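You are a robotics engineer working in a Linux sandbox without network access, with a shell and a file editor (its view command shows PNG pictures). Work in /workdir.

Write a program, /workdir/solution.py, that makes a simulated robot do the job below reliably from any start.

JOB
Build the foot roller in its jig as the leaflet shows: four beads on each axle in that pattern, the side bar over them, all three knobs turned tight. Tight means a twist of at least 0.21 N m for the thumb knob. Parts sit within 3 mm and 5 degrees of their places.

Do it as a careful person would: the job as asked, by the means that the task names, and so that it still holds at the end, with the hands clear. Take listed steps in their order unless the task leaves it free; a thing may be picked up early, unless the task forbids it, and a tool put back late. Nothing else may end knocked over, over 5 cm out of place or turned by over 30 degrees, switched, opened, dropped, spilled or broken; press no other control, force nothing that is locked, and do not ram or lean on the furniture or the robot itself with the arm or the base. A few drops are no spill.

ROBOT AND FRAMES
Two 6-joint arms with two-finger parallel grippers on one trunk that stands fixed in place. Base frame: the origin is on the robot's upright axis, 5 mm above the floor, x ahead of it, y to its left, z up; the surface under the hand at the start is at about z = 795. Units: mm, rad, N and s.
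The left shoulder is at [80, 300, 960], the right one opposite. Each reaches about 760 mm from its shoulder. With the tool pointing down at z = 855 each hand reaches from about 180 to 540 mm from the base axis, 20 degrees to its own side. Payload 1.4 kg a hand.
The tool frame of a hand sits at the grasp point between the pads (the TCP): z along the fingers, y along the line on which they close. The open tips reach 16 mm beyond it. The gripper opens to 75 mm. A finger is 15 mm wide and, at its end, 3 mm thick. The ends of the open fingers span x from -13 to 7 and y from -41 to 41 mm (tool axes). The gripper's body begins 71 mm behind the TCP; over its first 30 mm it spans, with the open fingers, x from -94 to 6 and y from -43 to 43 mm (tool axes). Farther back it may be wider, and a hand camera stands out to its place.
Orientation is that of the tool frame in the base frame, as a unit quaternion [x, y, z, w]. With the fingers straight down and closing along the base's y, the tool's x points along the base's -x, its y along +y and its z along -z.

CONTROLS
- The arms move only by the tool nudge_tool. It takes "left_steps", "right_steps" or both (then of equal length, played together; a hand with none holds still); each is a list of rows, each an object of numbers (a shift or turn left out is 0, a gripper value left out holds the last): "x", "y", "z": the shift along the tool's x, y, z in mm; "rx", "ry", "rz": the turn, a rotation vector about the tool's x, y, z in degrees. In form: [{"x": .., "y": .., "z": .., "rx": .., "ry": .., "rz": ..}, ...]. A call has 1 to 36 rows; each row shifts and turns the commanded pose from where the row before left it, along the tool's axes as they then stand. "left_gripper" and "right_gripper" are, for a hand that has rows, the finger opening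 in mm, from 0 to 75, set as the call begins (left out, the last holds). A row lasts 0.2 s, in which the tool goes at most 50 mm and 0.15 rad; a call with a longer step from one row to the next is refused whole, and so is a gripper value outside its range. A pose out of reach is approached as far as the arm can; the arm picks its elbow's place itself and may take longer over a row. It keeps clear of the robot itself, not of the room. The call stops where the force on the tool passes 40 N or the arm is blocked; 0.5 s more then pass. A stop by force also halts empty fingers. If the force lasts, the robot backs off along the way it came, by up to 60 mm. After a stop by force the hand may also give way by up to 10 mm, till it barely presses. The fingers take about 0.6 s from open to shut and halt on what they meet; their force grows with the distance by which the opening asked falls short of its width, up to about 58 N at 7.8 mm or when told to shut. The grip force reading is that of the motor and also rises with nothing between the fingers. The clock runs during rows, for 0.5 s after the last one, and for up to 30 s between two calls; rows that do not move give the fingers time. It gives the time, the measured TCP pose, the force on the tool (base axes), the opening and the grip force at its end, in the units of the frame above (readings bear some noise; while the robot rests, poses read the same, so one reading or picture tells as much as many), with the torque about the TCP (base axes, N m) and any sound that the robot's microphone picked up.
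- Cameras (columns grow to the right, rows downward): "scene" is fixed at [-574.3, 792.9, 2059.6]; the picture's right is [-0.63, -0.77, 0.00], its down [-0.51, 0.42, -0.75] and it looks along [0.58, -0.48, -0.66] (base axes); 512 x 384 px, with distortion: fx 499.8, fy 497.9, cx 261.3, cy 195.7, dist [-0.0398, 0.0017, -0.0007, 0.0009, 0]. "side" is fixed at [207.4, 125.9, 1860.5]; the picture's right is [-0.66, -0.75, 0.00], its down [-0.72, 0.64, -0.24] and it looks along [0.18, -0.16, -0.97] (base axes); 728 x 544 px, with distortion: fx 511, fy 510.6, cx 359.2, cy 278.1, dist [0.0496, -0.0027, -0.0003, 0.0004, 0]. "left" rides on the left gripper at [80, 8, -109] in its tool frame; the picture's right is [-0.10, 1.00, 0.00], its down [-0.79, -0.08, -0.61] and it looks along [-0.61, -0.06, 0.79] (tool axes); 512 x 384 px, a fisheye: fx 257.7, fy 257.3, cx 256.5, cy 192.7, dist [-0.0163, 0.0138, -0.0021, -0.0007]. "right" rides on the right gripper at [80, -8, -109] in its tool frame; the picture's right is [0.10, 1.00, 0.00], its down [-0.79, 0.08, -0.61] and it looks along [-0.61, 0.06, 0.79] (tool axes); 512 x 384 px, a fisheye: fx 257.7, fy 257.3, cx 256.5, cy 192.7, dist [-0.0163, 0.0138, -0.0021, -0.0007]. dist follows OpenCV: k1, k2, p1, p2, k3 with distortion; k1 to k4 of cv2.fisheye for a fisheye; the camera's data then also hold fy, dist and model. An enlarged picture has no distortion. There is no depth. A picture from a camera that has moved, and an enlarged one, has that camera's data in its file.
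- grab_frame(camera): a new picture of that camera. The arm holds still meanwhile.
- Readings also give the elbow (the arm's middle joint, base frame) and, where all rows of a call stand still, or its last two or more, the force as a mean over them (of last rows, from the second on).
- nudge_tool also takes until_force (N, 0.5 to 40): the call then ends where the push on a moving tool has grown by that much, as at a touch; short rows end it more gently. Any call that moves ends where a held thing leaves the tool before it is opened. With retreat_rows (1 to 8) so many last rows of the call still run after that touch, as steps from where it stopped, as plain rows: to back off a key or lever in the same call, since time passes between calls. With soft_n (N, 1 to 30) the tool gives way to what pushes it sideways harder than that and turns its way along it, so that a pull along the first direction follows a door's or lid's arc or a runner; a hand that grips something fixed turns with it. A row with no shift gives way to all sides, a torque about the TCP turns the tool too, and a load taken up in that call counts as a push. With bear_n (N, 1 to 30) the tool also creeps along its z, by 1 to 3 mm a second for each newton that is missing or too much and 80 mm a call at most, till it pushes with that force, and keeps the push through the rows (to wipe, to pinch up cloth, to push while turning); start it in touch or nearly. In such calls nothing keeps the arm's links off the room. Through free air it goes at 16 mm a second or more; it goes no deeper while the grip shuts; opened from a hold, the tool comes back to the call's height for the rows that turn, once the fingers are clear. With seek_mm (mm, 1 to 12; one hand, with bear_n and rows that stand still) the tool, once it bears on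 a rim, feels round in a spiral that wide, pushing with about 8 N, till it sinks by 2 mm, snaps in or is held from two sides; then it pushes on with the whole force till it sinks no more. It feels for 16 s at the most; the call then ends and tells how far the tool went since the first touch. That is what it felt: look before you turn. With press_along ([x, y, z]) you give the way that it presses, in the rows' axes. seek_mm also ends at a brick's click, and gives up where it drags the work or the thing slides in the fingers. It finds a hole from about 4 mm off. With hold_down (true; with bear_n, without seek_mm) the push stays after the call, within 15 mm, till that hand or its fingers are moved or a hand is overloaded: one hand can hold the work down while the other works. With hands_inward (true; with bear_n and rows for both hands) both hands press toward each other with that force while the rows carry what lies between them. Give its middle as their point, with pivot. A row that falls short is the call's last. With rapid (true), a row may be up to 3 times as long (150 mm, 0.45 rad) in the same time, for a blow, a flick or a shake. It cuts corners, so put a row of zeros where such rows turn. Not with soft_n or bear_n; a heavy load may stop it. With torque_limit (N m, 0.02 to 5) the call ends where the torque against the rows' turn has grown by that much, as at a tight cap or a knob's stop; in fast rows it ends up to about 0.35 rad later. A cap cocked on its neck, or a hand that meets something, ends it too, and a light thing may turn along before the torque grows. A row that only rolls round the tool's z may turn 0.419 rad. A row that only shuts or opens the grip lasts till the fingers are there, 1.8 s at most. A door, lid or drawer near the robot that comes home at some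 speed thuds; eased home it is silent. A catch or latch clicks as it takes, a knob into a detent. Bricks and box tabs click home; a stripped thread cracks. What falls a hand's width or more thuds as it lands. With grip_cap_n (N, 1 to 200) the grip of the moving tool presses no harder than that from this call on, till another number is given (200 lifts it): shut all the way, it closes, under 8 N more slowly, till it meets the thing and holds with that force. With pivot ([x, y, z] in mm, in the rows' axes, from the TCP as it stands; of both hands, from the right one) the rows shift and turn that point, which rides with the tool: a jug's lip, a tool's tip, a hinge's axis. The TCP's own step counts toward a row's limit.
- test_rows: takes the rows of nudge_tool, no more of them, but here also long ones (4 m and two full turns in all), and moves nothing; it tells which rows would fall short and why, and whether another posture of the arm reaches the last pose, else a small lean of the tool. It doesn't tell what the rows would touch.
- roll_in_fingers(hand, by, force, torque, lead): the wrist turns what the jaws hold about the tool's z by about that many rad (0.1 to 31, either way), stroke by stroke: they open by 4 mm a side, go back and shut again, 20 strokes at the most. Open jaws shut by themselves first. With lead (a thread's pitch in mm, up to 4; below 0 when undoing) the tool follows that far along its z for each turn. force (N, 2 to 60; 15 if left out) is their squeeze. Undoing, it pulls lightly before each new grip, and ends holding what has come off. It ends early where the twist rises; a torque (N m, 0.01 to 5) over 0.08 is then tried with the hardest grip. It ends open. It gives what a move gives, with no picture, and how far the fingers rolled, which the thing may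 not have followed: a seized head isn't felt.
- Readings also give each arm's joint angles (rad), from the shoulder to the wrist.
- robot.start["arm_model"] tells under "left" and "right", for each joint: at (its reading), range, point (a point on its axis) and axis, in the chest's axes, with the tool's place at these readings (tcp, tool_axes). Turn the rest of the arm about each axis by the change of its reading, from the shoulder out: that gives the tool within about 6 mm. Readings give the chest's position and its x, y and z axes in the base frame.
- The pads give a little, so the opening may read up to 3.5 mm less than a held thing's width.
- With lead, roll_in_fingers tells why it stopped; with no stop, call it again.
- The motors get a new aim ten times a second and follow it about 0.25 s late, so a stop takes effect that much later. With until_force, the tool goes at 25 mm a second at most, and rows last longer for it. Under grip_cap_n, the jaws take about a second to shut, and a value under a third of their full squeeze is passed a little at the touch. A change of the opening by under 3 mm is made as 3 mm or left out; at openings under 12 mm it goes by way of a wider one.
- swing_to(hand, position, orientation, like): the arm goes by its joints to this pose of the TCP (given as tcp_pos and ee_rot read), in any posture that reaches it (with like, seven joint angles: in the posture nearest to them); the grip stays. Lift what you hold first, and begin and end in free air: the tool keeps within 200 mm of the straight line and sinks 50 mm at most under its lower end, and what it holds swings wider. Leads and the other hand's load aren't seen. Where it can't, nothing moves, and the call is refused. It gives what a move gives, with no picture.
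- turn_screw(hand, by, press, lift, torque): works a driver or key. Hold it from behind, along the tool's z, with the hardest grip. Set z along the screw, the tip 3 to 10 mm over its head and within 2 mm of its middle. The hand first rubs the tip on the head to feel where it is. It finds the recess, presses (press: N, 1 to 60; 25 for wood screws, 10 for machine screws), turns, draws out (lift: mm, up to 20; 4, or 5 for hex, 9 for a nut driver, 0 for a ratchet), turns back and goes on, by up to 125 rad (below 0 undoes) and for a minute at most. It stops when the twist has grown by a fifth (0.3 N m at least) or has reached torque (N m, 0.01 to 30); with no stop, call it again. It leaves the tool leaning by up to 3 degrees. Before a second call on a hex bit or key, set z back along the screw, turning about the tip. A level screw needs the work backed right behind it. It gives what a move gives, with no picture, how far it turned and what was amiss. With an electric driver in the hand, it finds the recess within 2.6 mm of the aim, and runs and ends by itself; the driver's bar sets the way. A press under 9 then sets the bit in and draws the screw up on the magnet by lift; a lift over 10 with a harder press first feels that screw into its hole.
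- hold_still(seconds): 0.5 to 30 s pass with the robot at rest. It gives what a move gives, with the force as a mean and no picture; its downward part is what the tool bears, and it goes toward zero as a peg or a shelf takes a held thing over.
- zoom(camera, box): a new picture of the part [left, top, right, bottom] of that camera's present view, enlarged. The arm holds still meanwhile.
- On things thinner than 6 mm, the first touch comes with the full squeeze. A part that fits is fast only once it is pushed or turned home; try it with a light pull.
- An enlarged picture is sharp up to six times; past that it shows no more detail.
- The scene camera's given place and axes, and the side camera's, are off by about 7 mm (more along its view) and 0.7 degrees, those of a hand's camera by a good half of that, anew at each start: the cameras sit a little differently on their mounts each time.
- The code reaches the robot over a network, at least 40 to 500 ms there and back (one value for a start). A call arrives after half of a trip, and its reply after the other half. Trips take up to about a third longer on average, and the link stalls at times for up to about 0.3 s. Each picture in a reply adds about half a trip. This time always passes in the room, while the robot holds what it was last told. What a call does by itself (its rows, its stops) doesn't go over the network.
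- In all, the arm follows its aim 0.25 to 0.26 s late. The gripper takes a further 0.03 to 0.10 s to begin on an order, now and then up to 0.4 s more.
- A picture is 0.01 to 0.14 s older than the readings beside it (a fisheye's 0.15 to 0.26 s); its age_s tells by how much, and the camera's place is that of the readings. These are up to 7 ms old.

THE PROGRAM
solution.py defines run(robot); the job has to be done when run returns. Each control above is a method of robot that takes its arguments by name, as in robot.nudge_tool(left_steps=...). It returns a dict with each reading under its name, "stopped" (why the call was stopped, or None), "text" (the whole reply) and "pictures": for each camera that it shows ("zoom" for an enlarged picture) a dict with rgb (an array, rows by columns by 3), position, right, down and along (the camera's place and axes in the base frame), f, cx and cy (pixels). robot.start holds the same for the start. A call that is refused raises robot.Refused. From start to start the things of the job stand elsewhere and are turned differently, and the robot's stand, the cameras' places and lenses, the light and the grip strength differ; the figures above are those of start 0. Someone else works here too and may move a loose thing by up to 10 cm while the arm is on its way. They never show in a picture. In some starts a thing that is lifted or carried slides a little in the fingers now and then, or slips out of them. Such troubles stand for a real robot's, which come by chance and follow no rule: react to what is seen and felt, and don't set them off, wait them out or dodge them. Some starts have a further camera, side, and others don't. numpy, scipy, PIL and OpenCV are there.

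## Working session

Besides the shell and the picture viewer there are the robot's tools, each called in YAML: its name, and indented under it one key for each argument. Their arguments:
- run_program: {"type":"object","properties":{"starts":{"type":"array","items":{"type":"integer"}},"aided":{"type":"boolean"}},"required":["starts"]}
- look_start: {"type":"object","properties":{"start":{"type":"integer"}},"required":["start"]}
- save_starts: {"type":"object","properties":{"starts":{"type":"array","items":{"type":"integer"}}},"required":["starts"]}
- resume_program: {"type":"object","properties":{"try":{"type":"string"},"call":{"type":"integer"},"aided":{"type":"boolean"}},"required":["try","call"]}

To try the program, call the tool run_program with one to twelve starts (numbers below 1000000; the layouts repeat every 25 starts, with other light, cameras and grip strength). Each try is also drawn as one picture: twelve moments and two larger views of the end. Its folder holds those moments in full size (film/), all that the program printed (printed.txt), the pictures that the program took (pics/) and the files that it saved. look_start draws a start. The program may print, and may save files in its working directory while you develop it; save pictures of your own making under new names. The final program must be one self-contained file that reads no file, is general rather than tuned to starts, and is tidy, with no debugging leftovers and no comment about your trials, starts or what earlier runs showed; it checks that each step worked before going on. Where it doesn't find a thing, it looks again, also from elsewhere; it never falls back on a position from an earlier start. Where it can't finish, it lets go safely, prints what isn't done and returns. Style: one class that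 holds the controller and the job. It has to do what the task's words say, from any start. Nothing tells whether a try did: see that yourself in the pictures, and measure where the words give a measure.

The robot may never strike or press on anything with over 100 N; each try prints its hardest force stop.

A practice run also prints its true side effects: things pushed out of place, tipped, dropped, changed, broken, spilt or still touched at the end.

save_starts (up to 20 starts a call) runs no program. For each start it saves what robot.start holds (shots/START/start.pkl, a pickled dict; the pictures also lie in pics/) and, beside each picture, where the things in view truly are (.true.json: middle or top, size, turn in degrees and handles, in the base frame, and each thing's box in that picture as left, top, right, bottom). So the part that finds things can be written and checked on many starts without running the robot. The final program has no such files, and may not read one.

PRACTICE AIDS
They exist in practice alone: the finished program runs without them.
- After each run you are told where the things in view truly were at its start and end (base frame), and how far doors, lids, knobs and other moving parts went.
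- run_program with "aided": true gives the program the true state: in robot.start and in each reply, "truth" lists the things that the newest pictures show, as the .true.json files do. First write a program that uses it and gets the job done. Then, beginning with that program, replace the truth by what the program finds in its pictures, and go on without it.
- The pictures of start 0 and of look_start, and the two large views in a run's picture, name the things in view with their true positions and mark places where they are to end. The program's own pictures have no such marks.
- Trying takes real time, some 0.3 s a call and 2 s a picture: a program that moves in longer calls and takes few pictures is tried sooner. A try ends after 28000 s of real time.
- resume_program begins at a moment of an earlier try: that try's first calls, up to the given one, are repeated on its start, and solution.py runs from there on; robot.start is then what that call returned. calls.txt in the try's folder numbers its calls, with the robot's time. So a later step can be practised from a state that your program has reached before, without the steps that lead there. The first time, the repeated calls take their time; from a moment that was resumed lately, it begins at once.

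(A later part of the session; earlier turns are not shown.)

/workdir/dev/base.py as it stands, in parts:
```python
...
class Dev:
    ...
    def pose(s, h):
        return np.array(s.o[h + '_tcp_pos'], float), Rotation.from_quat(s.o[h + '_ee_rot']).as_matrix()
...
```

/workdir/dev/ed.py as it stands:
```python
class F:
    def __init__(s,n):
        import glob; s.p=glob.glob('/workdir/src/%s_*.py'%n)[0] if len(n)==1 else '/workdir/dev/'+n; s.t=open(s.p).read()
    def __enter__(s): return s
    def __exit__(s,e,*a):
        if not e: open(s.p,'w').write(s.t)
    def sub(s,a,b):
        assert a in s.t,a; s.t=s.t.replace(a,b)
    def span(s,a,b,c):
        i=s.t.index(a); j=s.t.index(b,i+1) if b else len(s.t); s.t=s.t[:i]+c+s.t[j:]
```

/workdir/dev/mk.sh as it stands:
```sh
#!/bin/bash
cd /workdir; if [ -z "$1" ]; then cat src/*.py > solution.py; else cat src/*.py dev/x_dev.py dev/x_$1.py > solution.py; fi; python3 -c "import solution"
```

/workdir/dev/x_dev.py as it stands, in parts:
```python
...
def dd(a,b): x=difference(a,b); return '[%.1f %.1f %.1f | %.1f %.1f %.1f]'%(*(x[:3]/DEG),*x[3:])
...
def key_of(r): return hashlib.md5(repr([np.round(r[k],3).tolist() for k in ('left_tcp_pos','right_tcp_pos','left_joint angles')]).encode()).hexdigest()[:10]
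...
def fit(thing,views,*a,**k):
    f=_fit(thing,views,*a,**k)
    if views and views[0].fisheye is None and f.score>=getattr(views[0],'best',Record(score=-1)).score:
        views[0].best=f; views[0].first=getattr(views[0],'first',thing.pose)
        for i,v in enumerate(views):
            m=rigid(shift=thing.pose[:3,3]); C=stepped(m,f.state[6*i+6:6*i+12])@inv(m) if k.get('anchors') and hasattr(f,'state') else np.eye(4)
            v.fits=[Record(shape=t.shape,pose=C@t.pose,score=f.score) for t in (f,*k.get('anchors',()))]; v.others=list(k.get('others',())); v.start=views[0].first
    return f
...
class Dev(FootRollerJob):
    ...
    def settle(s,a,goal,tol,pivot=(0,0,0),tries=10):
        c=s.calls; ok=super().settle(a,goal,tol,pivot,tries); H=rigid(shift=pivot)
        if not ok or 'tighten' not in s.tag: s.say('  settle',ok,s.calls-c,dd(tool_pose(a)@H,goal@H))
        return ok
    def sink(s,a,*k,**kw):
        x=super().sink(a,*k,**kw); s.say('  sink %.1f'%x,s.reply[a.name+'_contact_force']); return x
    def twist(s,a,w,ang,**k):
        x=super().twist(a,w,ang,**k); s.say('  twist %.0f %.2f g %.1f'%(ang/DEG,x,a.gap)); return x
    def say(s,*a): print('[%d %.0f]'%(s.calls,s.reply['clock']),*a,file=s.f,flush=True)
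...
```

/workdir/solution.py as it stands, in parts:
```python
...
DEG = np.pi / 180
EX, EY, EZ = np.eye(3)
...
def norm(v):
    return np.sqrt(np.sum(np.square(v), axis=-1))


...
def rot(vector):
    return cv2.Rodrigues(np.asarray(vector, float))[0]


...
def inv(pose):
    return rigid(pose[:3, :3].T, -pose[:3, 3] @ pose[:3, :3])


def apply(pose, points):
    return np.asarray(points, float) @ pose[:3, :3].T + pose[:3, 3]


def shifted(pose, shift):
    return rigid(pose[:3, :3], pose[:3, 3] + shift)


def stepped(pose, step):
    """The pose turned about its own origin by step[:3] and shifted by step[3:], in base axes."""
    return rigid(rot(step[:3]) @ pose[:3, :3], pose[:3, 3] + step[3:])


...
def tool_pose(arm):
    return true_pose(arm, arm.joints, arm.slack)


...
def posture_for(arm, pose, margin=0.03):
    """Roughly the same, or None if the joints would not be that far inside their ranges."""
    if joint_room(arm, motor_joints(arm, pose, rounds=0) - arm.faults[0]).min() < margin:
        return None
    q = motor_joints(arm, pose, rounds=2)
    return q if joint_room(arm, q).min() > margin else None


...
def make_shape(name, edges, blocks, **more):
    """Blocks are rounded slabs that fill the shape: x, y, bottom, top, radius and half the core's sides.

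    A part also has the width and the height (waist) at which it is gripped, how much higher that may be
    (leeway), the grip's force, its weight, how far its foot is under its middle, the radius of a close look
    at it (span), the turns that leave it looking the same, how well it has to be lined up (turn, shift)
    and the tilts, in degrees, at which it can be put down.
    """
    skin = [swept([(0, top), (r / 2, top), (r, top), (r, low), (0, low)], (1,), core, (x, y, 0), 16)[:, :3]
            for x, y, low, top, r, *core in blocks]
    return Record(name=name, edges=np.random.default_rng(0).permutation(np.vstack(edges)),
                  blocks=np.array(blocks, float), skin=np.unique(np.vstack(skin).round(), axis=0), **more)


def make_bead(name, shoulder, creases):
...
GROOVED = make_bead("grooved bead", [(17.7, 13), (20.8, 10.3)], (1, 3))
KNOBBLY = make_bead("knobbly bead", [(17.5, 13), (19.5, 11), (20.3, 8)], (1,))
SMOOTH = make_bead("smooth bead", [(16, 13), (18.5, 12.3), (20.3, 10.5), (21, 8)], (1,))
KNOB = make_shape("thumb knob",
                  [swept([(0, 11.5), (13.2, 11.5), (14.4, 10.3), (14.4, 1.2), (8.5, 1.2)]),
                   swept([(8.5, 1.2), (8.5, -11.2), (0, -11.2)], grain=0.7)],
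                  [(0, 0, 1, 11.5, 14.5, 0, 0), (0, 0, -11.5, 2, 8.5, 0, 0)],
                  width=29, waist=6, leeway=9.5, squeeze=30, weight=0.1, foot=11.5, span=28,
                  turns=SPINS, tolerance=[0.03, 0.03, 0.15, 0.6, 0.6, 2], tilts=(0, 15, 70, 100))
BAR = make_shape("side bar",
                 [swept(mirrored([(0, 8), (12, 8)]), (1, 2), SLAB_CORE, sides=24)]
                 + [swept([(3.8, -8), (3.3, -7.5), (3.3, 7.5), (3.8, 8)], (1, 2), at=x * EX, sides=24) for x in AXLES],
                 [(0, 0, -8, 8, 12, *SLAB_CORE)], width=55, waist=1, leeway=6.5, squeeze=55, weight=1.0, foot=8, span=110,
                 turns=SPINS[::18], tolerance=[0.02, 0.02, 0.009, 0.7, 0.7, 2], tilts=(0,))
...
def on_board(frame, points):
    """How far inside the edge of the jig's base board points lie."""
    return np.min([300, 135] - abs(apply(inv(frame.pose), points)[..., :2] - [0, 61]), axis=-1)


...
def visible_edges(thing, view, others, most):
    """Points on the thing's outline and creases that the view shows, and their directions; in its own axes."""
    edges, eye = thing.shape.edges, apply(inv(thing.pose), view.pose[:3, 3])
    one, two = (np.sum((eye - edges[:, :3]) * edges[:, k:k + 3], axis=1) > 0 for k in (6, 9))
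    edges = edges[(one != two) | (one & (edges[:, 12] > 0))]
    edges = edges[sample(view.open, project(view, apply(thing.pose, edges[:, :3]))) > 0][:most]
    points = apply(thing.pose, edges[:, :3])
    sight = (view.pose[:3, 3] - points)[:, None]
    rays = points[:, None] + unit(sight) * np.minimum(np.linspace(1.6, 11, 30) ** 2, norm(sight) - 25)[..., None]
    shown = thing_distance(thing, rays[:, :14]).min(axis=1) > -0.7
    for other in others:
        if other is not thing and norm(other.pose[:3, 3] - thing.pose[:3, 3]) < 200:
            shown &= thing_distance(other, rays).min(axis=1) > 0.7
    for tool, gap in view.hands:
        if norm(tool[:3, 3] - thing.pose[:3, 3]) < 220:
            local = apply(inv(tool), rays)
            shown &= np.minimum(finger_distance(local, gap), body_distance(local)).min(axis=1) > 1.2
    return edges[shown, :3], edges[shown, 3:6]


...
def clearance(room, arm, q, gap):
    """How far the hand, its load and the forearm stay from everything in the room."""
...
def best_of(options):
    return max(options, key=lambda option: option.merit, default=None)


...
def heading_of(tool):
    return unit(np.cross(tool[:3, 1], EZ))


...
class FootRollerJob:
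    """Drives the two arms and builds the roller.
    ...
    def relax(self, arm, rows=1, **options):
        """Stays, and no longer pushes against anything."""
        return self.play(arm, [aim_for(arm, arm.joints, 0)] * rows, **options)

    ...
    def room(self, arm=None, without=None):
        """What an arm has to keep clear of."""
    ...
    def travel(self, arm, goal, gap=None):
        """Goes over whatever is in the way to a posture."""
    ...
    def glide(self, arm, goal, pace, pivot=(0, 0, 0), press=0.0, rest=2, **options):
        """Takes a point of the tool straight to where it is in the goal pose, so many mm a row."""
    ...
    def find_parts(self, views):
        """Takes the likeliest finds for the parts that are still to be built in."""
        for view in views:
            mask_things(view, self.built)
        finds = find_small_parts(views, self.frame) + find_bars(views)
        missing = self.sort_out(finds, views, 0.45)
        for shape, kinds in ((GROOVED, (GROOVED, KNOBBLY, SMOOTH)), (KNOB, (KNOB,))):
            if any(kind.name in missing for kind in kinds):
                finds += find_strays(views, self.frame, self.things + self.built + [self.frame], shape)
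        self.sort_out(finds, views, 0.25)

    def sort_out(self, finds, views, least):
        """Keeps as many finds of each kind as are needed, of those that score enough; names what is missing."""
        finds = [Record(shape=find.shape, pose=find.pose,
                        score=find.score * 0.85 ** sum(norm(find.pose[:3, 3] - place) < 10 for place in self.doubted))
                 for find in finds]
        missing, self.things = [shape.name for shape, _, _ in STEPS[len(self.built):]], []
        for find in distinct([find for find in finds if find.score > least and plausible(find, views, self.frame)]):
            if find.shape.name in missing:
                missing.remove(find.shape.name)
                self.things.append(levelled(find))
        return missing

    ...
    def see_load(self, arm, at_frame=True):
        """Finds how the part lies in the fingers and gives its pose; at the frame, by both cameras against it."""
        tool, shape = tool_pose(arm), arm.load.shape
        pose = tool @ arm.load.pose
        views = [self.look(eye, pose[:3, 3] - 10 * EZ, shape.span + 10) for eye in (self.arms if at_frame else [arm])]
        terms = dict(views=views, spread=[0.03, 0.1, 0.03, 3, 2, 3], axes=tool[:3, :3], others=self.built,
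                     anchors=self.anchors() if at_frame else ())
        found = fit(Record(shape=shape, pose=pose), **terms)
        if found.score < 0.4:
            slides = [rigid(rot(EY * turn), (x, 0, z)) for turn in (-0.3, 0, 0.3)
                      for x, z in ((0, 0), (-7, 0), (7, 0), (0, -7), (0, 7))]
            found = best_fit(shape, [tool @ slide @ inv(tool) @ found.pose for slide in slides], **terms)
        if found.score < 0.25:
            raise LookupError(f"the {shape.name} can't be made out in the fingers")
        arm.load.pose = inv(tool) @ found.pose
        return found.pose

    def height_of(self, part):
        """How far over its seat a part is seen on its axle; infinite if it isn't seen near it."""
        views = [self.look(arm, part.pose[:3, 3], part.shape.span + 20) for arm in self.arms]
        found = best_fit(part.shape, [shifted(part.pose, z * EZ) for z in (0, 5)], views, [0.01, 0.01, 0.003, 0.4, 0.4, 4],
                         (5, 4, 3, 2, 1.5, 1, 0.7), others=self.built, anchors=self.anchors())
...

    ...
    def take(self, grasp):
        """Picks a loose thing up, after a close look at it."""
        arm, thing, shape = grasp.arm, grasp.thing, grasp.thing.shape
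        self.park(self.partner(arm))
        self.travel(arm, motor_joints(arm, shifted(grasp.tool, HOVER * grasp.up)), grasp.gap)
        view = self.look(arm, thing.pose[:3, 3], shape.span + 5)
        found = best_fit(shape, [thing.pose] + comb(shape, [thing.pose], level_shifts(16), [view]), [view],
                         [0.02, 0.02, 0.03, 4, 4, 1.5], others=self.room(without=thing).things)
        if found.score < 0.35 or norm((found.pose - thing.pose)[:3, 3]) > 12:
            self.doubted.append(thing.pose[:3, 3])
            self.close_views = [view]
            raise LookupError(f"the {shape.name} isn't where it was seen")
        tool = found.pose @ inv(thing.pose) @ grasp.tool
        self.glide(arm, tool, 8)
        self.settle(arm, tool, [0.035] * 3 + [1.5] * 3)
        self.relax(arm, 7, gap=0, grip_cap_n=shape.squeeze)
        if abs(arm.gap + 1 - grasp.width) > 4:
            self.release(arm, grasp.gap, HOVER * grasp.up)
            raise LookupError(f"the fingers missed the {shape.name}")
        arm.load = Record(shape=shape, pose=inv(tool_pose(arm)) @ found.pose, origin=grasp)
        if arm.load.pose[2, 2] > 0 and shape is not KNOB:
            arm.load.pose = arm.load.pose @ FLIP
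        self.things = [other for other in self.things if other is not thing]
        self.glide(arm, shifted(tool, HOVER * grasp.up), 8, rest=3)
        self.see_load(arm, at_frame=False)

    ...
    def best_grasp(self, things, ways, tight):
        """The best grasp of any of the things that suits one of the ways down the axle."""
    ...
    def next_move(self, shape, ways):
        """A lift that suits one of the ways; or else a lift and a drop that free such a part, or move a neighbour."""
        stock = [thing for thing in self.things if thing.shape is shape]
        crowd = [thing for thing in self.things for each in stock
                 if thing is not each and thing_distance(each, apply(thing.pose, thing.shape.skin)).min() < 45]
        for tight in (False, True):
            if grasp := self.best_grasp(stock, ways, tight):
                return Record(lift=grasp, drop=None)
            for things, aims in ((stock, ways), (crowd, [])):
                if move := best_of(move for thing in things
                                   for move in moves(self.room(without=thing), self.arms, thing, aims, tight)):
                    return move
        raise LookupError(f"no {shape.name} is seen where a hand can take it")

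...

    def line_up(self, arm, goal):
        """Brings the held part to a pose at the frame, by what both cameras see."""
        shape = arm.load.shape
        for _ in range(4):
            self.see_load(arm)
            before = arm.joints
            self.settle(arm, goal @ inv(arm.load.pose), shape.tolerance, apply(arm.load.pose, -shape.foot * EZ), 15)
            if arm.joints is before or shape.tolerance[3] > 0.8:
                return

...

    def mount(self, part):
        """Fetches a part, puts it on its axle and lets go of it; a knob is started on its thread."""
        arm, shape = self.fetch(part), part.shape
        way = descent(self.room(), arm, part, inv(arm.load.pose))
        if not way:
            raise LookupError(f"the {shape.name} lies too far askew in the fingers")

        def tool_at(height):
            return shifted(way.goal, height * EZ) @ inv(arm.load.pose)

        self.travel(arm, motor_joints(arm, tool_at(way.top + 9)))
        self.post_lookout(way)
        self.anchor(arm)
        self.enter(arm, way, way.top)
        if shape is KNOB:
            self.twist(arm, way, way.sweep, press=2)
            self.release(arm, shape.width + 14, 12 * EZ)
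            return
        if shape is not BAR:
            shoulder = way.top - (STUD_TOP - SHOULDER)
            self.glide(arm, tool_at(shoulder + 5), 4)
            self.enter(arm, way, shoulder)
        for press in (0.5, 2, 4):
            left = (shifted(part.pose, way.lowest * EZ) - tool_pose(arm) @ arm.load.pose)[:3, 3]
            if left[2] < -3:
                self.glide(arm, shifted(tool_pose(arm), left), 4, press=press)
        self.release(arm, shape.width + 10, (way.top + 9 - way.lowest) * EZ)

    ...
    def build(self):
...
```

```bash
cd /workdir/dev && export OMP_NUM_THREADS=1 && cat > e.py <<'E'
from ed import F
with F('b') as f:
    f.sub('''    return Record(name=name, edges=np.random.default_rng(0).permutation(np.vstack(edges)),
                  blocks=np.array(blocks, float), skin=np.unique(np.vstack(skin).round(), axis=0), **more)''',
'''    edges = np.random.default_rng(0).permutation(np.vstack(edges))
    return Record(name=name, edges=edges, fine_edges=edges, blocks=np.array(blocks, float),
                  skin=np.unique(np.vstack(skin).round(), axis=0), **more)''')
    f.sub('KNOBBLY = make_bead(','''# The grooves themselves show only in enlarged pictures.
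GROOVED.fine_edges = make_bead("grooves", [(18, 13), (21, 10.4), (18, 7.8), (21, 5.2), (18, 2.6), (21, 0.05)], (1, 3)).edges
KNOBBLY = make_bead(''')
with F('c') as f:
    f.sub('    edges, eye = thing.shape.edges, apply(inv(thing.pose), view.pose[:3, 3])\n','''    edges = thing.shape.fine_edges if view.fisheye is None else thing.shape.edges
    eye = apply(inv(thing.pose), view.pose[:3, 3])
''')
with F('f') as f:
    f.span('        finds = [Record(shape=find.shape, pose=find.pose,','        missing, self.things =','''        finds = [Record(shape=find.shape, pose=find.pose, score=find.score * self.credit(find.pose[:3, 3])) for find in finds]
''')
    f.sub('    def sort_out(','''    def credit(self, place):
        """How much a find counts: less far from the board, and less where a close look has shown nothing."""
        return (np.interp(on_board(self.frame, place), [-250, -40], [0.75, 1])
                * 0.85 ** sum(norm(place - other) < 10 for other in self.doubted))

    def sort_out(''')
    f.sub('self.sort_out(finds, views, 0.45)','self.sort_out(finds, views, 0.42)')
    f.sub('''        found = fit(Record(shape=shape, pose=pose), **terms)
''','''        fits = [fit(Record(shape=shape, pose=pose), **terms)]
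        fits += [fit(Record(shape=shape, pose=shifted(pose, 2.5 * way)), reaches=(3, 2, 2, 1.5, 1, 0.7), **terms)
                 for way in (0, EZ, -EZ, heading_of(tool), -heading_of(tool))]
        found = max(fits, key=lambda each: each.score - 0.012 * norm((each.pose - pose)[:3, 3]))
''')
    f.sub('found.score < 0.35 or','found.score < 0.3 or')
    f.span('        for tight in (False, True):\n            if grasp := self.best_grasp','                if move :=','''        easy = [way for way in ways if way.merit > best_of(ways).merit - 5]
        for tight, usable in ((False, easy), (False, ways), (True, ways)):
            if grasp := self.best_grasp(stock, usable, tight):
                return Record(lift=grasp, drop=None)
            for things, aims in ((stock, usable), (crowd if usable is ways else [], [])):
''')
    f.span('    def line_up(','    def mount(','''    def line_up(self, arm, goal, rounds):
        """Brings the held part to a pose at the frame, by what both cameras see."""
        shape = arm.load.shape
        for _ in range(rounds):
            self.see_load(arm)
            before = arm.joints
            self.settle(arm, goal @ inv(arm.load.pose), shape.tolerance, apply(arm.load.pose, -shape.foot * EZ), 15)
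            if arm.joints is before:
                return

    def stir(self, arm, goal):
        """Rubs the held part lightly round a pose until it drops."""
        height = tool_pose(arm)[2, 3]
        for i, radius in enumerate(np.linspace(0, 3.5, 9)):
            step = np.r_[0.004 * radius * (-1) ** i * EZ, radius * rot(1.7 * i * EZ)[:, 0]]
            self.glide(arm, stepped(goal, step) @ inv(arm.load.pose), 2, press=2.5, rest=0)
            if tool_pose(arm)[2, 3] < height - 7:
                return

    def enter(self, arm, way, gate):
        """Gets the held part past the height at which it could come to rest on the axle."""
        shape = arm.load.shape

        def through():
            return (self.see_load(arm) - way.goal)[2, 3] < gate - (1 if shape is KNOB else 5)

        for again, ahead in enumerate((0, 0, 1.5, -1.5, 0)):
            goal = shifted(way.goal, (gate + 4) * EZ + ahead * heading_of(tool_pose(arm)))
            self.line_up(arm, goal, 4 if again or shape is BAR or shape is KNOB else 1)
            self.sink(arm, 16, 2)
            if through():
                return
            if shape is not KNOB:
                self.stir(arm, shifted(way.goal, (gate - 2) * EZ))
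                if through():
                    return
            self.glide(arm, shifted(way.goal, (gate + 9) * EZ) @ inv(arm.load.pose), 3)
        raise LookupError(f"the {shape.name} doesn't go on its axle")

''')
    f.sub('tool_at(shoulder + 5)','tool_at(shoulder + 7)')
with F('x_dev.py') as f:
    f.sub("    def twist(s,","""    def stir(s,a,g):
        c=s.calls; T=tool_pose(a); super().stir(a,g); s.say('  stir',s.calls-c,dd(tool_pose(a),T))
    def twist(s,""")
    f.sub("    if views and views[0].fisheye is None and f.score","    if views and all(v.fisheye is None for v in views) and f.score")
E
python3 e.py; cat > x_m.py <<'E'
def skip(s,part):
    h=s.height_of(part); part.pose=shifted(part.pose,(h if h<8 else 5.6)*EZ)
Dev.tighten=skip
def line_up(s,arm,goal,rounds):
    z=apply(inv(s.frame.pose),goal[:3,3])[2]
    if (z<130 or arm.load.shape is BAR) and s.biased!=len(s.built) and len(s.built)%2==0:
        s.biased=len(s.built); goal=shifted(goal,2.5*rot(EZ*s.rng.uniform(0,7))[:,0]); s.say('  BIAS')
    FootRollerJob.line_up(s,arm,goal,rounds)
Dev.line_up=line_up
def fetch(s,part):
    arm=FootRollerJob.fetch(s,part)
    if len(s.built) in s.drops:
        s.drops.remove(len(s.built)); T=tool_pose(arm)
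        if part.shape is BAR: s.glide(arm,stepped(T,np.r_[0,0,s.rng.uniform(-.3,.3),s.rng.uniform(-25,5),s.rng.uniform(-40,40),10]),8)
        else:
            for a in np.arange(s.rng.uniform(60,85),0,-5):
                G=stepped(T,np.r_[T[:3,1]*a*DEG,0,0,-10 if part.shape is not KNOB else 10])
                if posture_for(arm,G) is not None and clearance(s.room(arm),arm,posture_for(arm,G),60)>8: s.travel(arm,posture_for(arm,G)); break
            s.say('DROP tilt',a)
        arm.load=None; s.relax(arm,4,gap=70); raise LookupError('test drop')
    return arm
Dev.fetch=fetch
def main(d):
    d.rng=np.random.default_rng(int(key_of(d.robot.start),16)); d.biased=-1
    d.drops=[int(d.rng.choice([8,9,11])),15]+([12] if d.rng.uniform()<.35 else [])
    d.build(); d.say('END t=%.0f'%(time.time()-d.t0))
E
./mk.sh m; python3 -m pyflakes ../solution.py 2>&1 | head
```

```text
python3.13: No module named pyflakes
```

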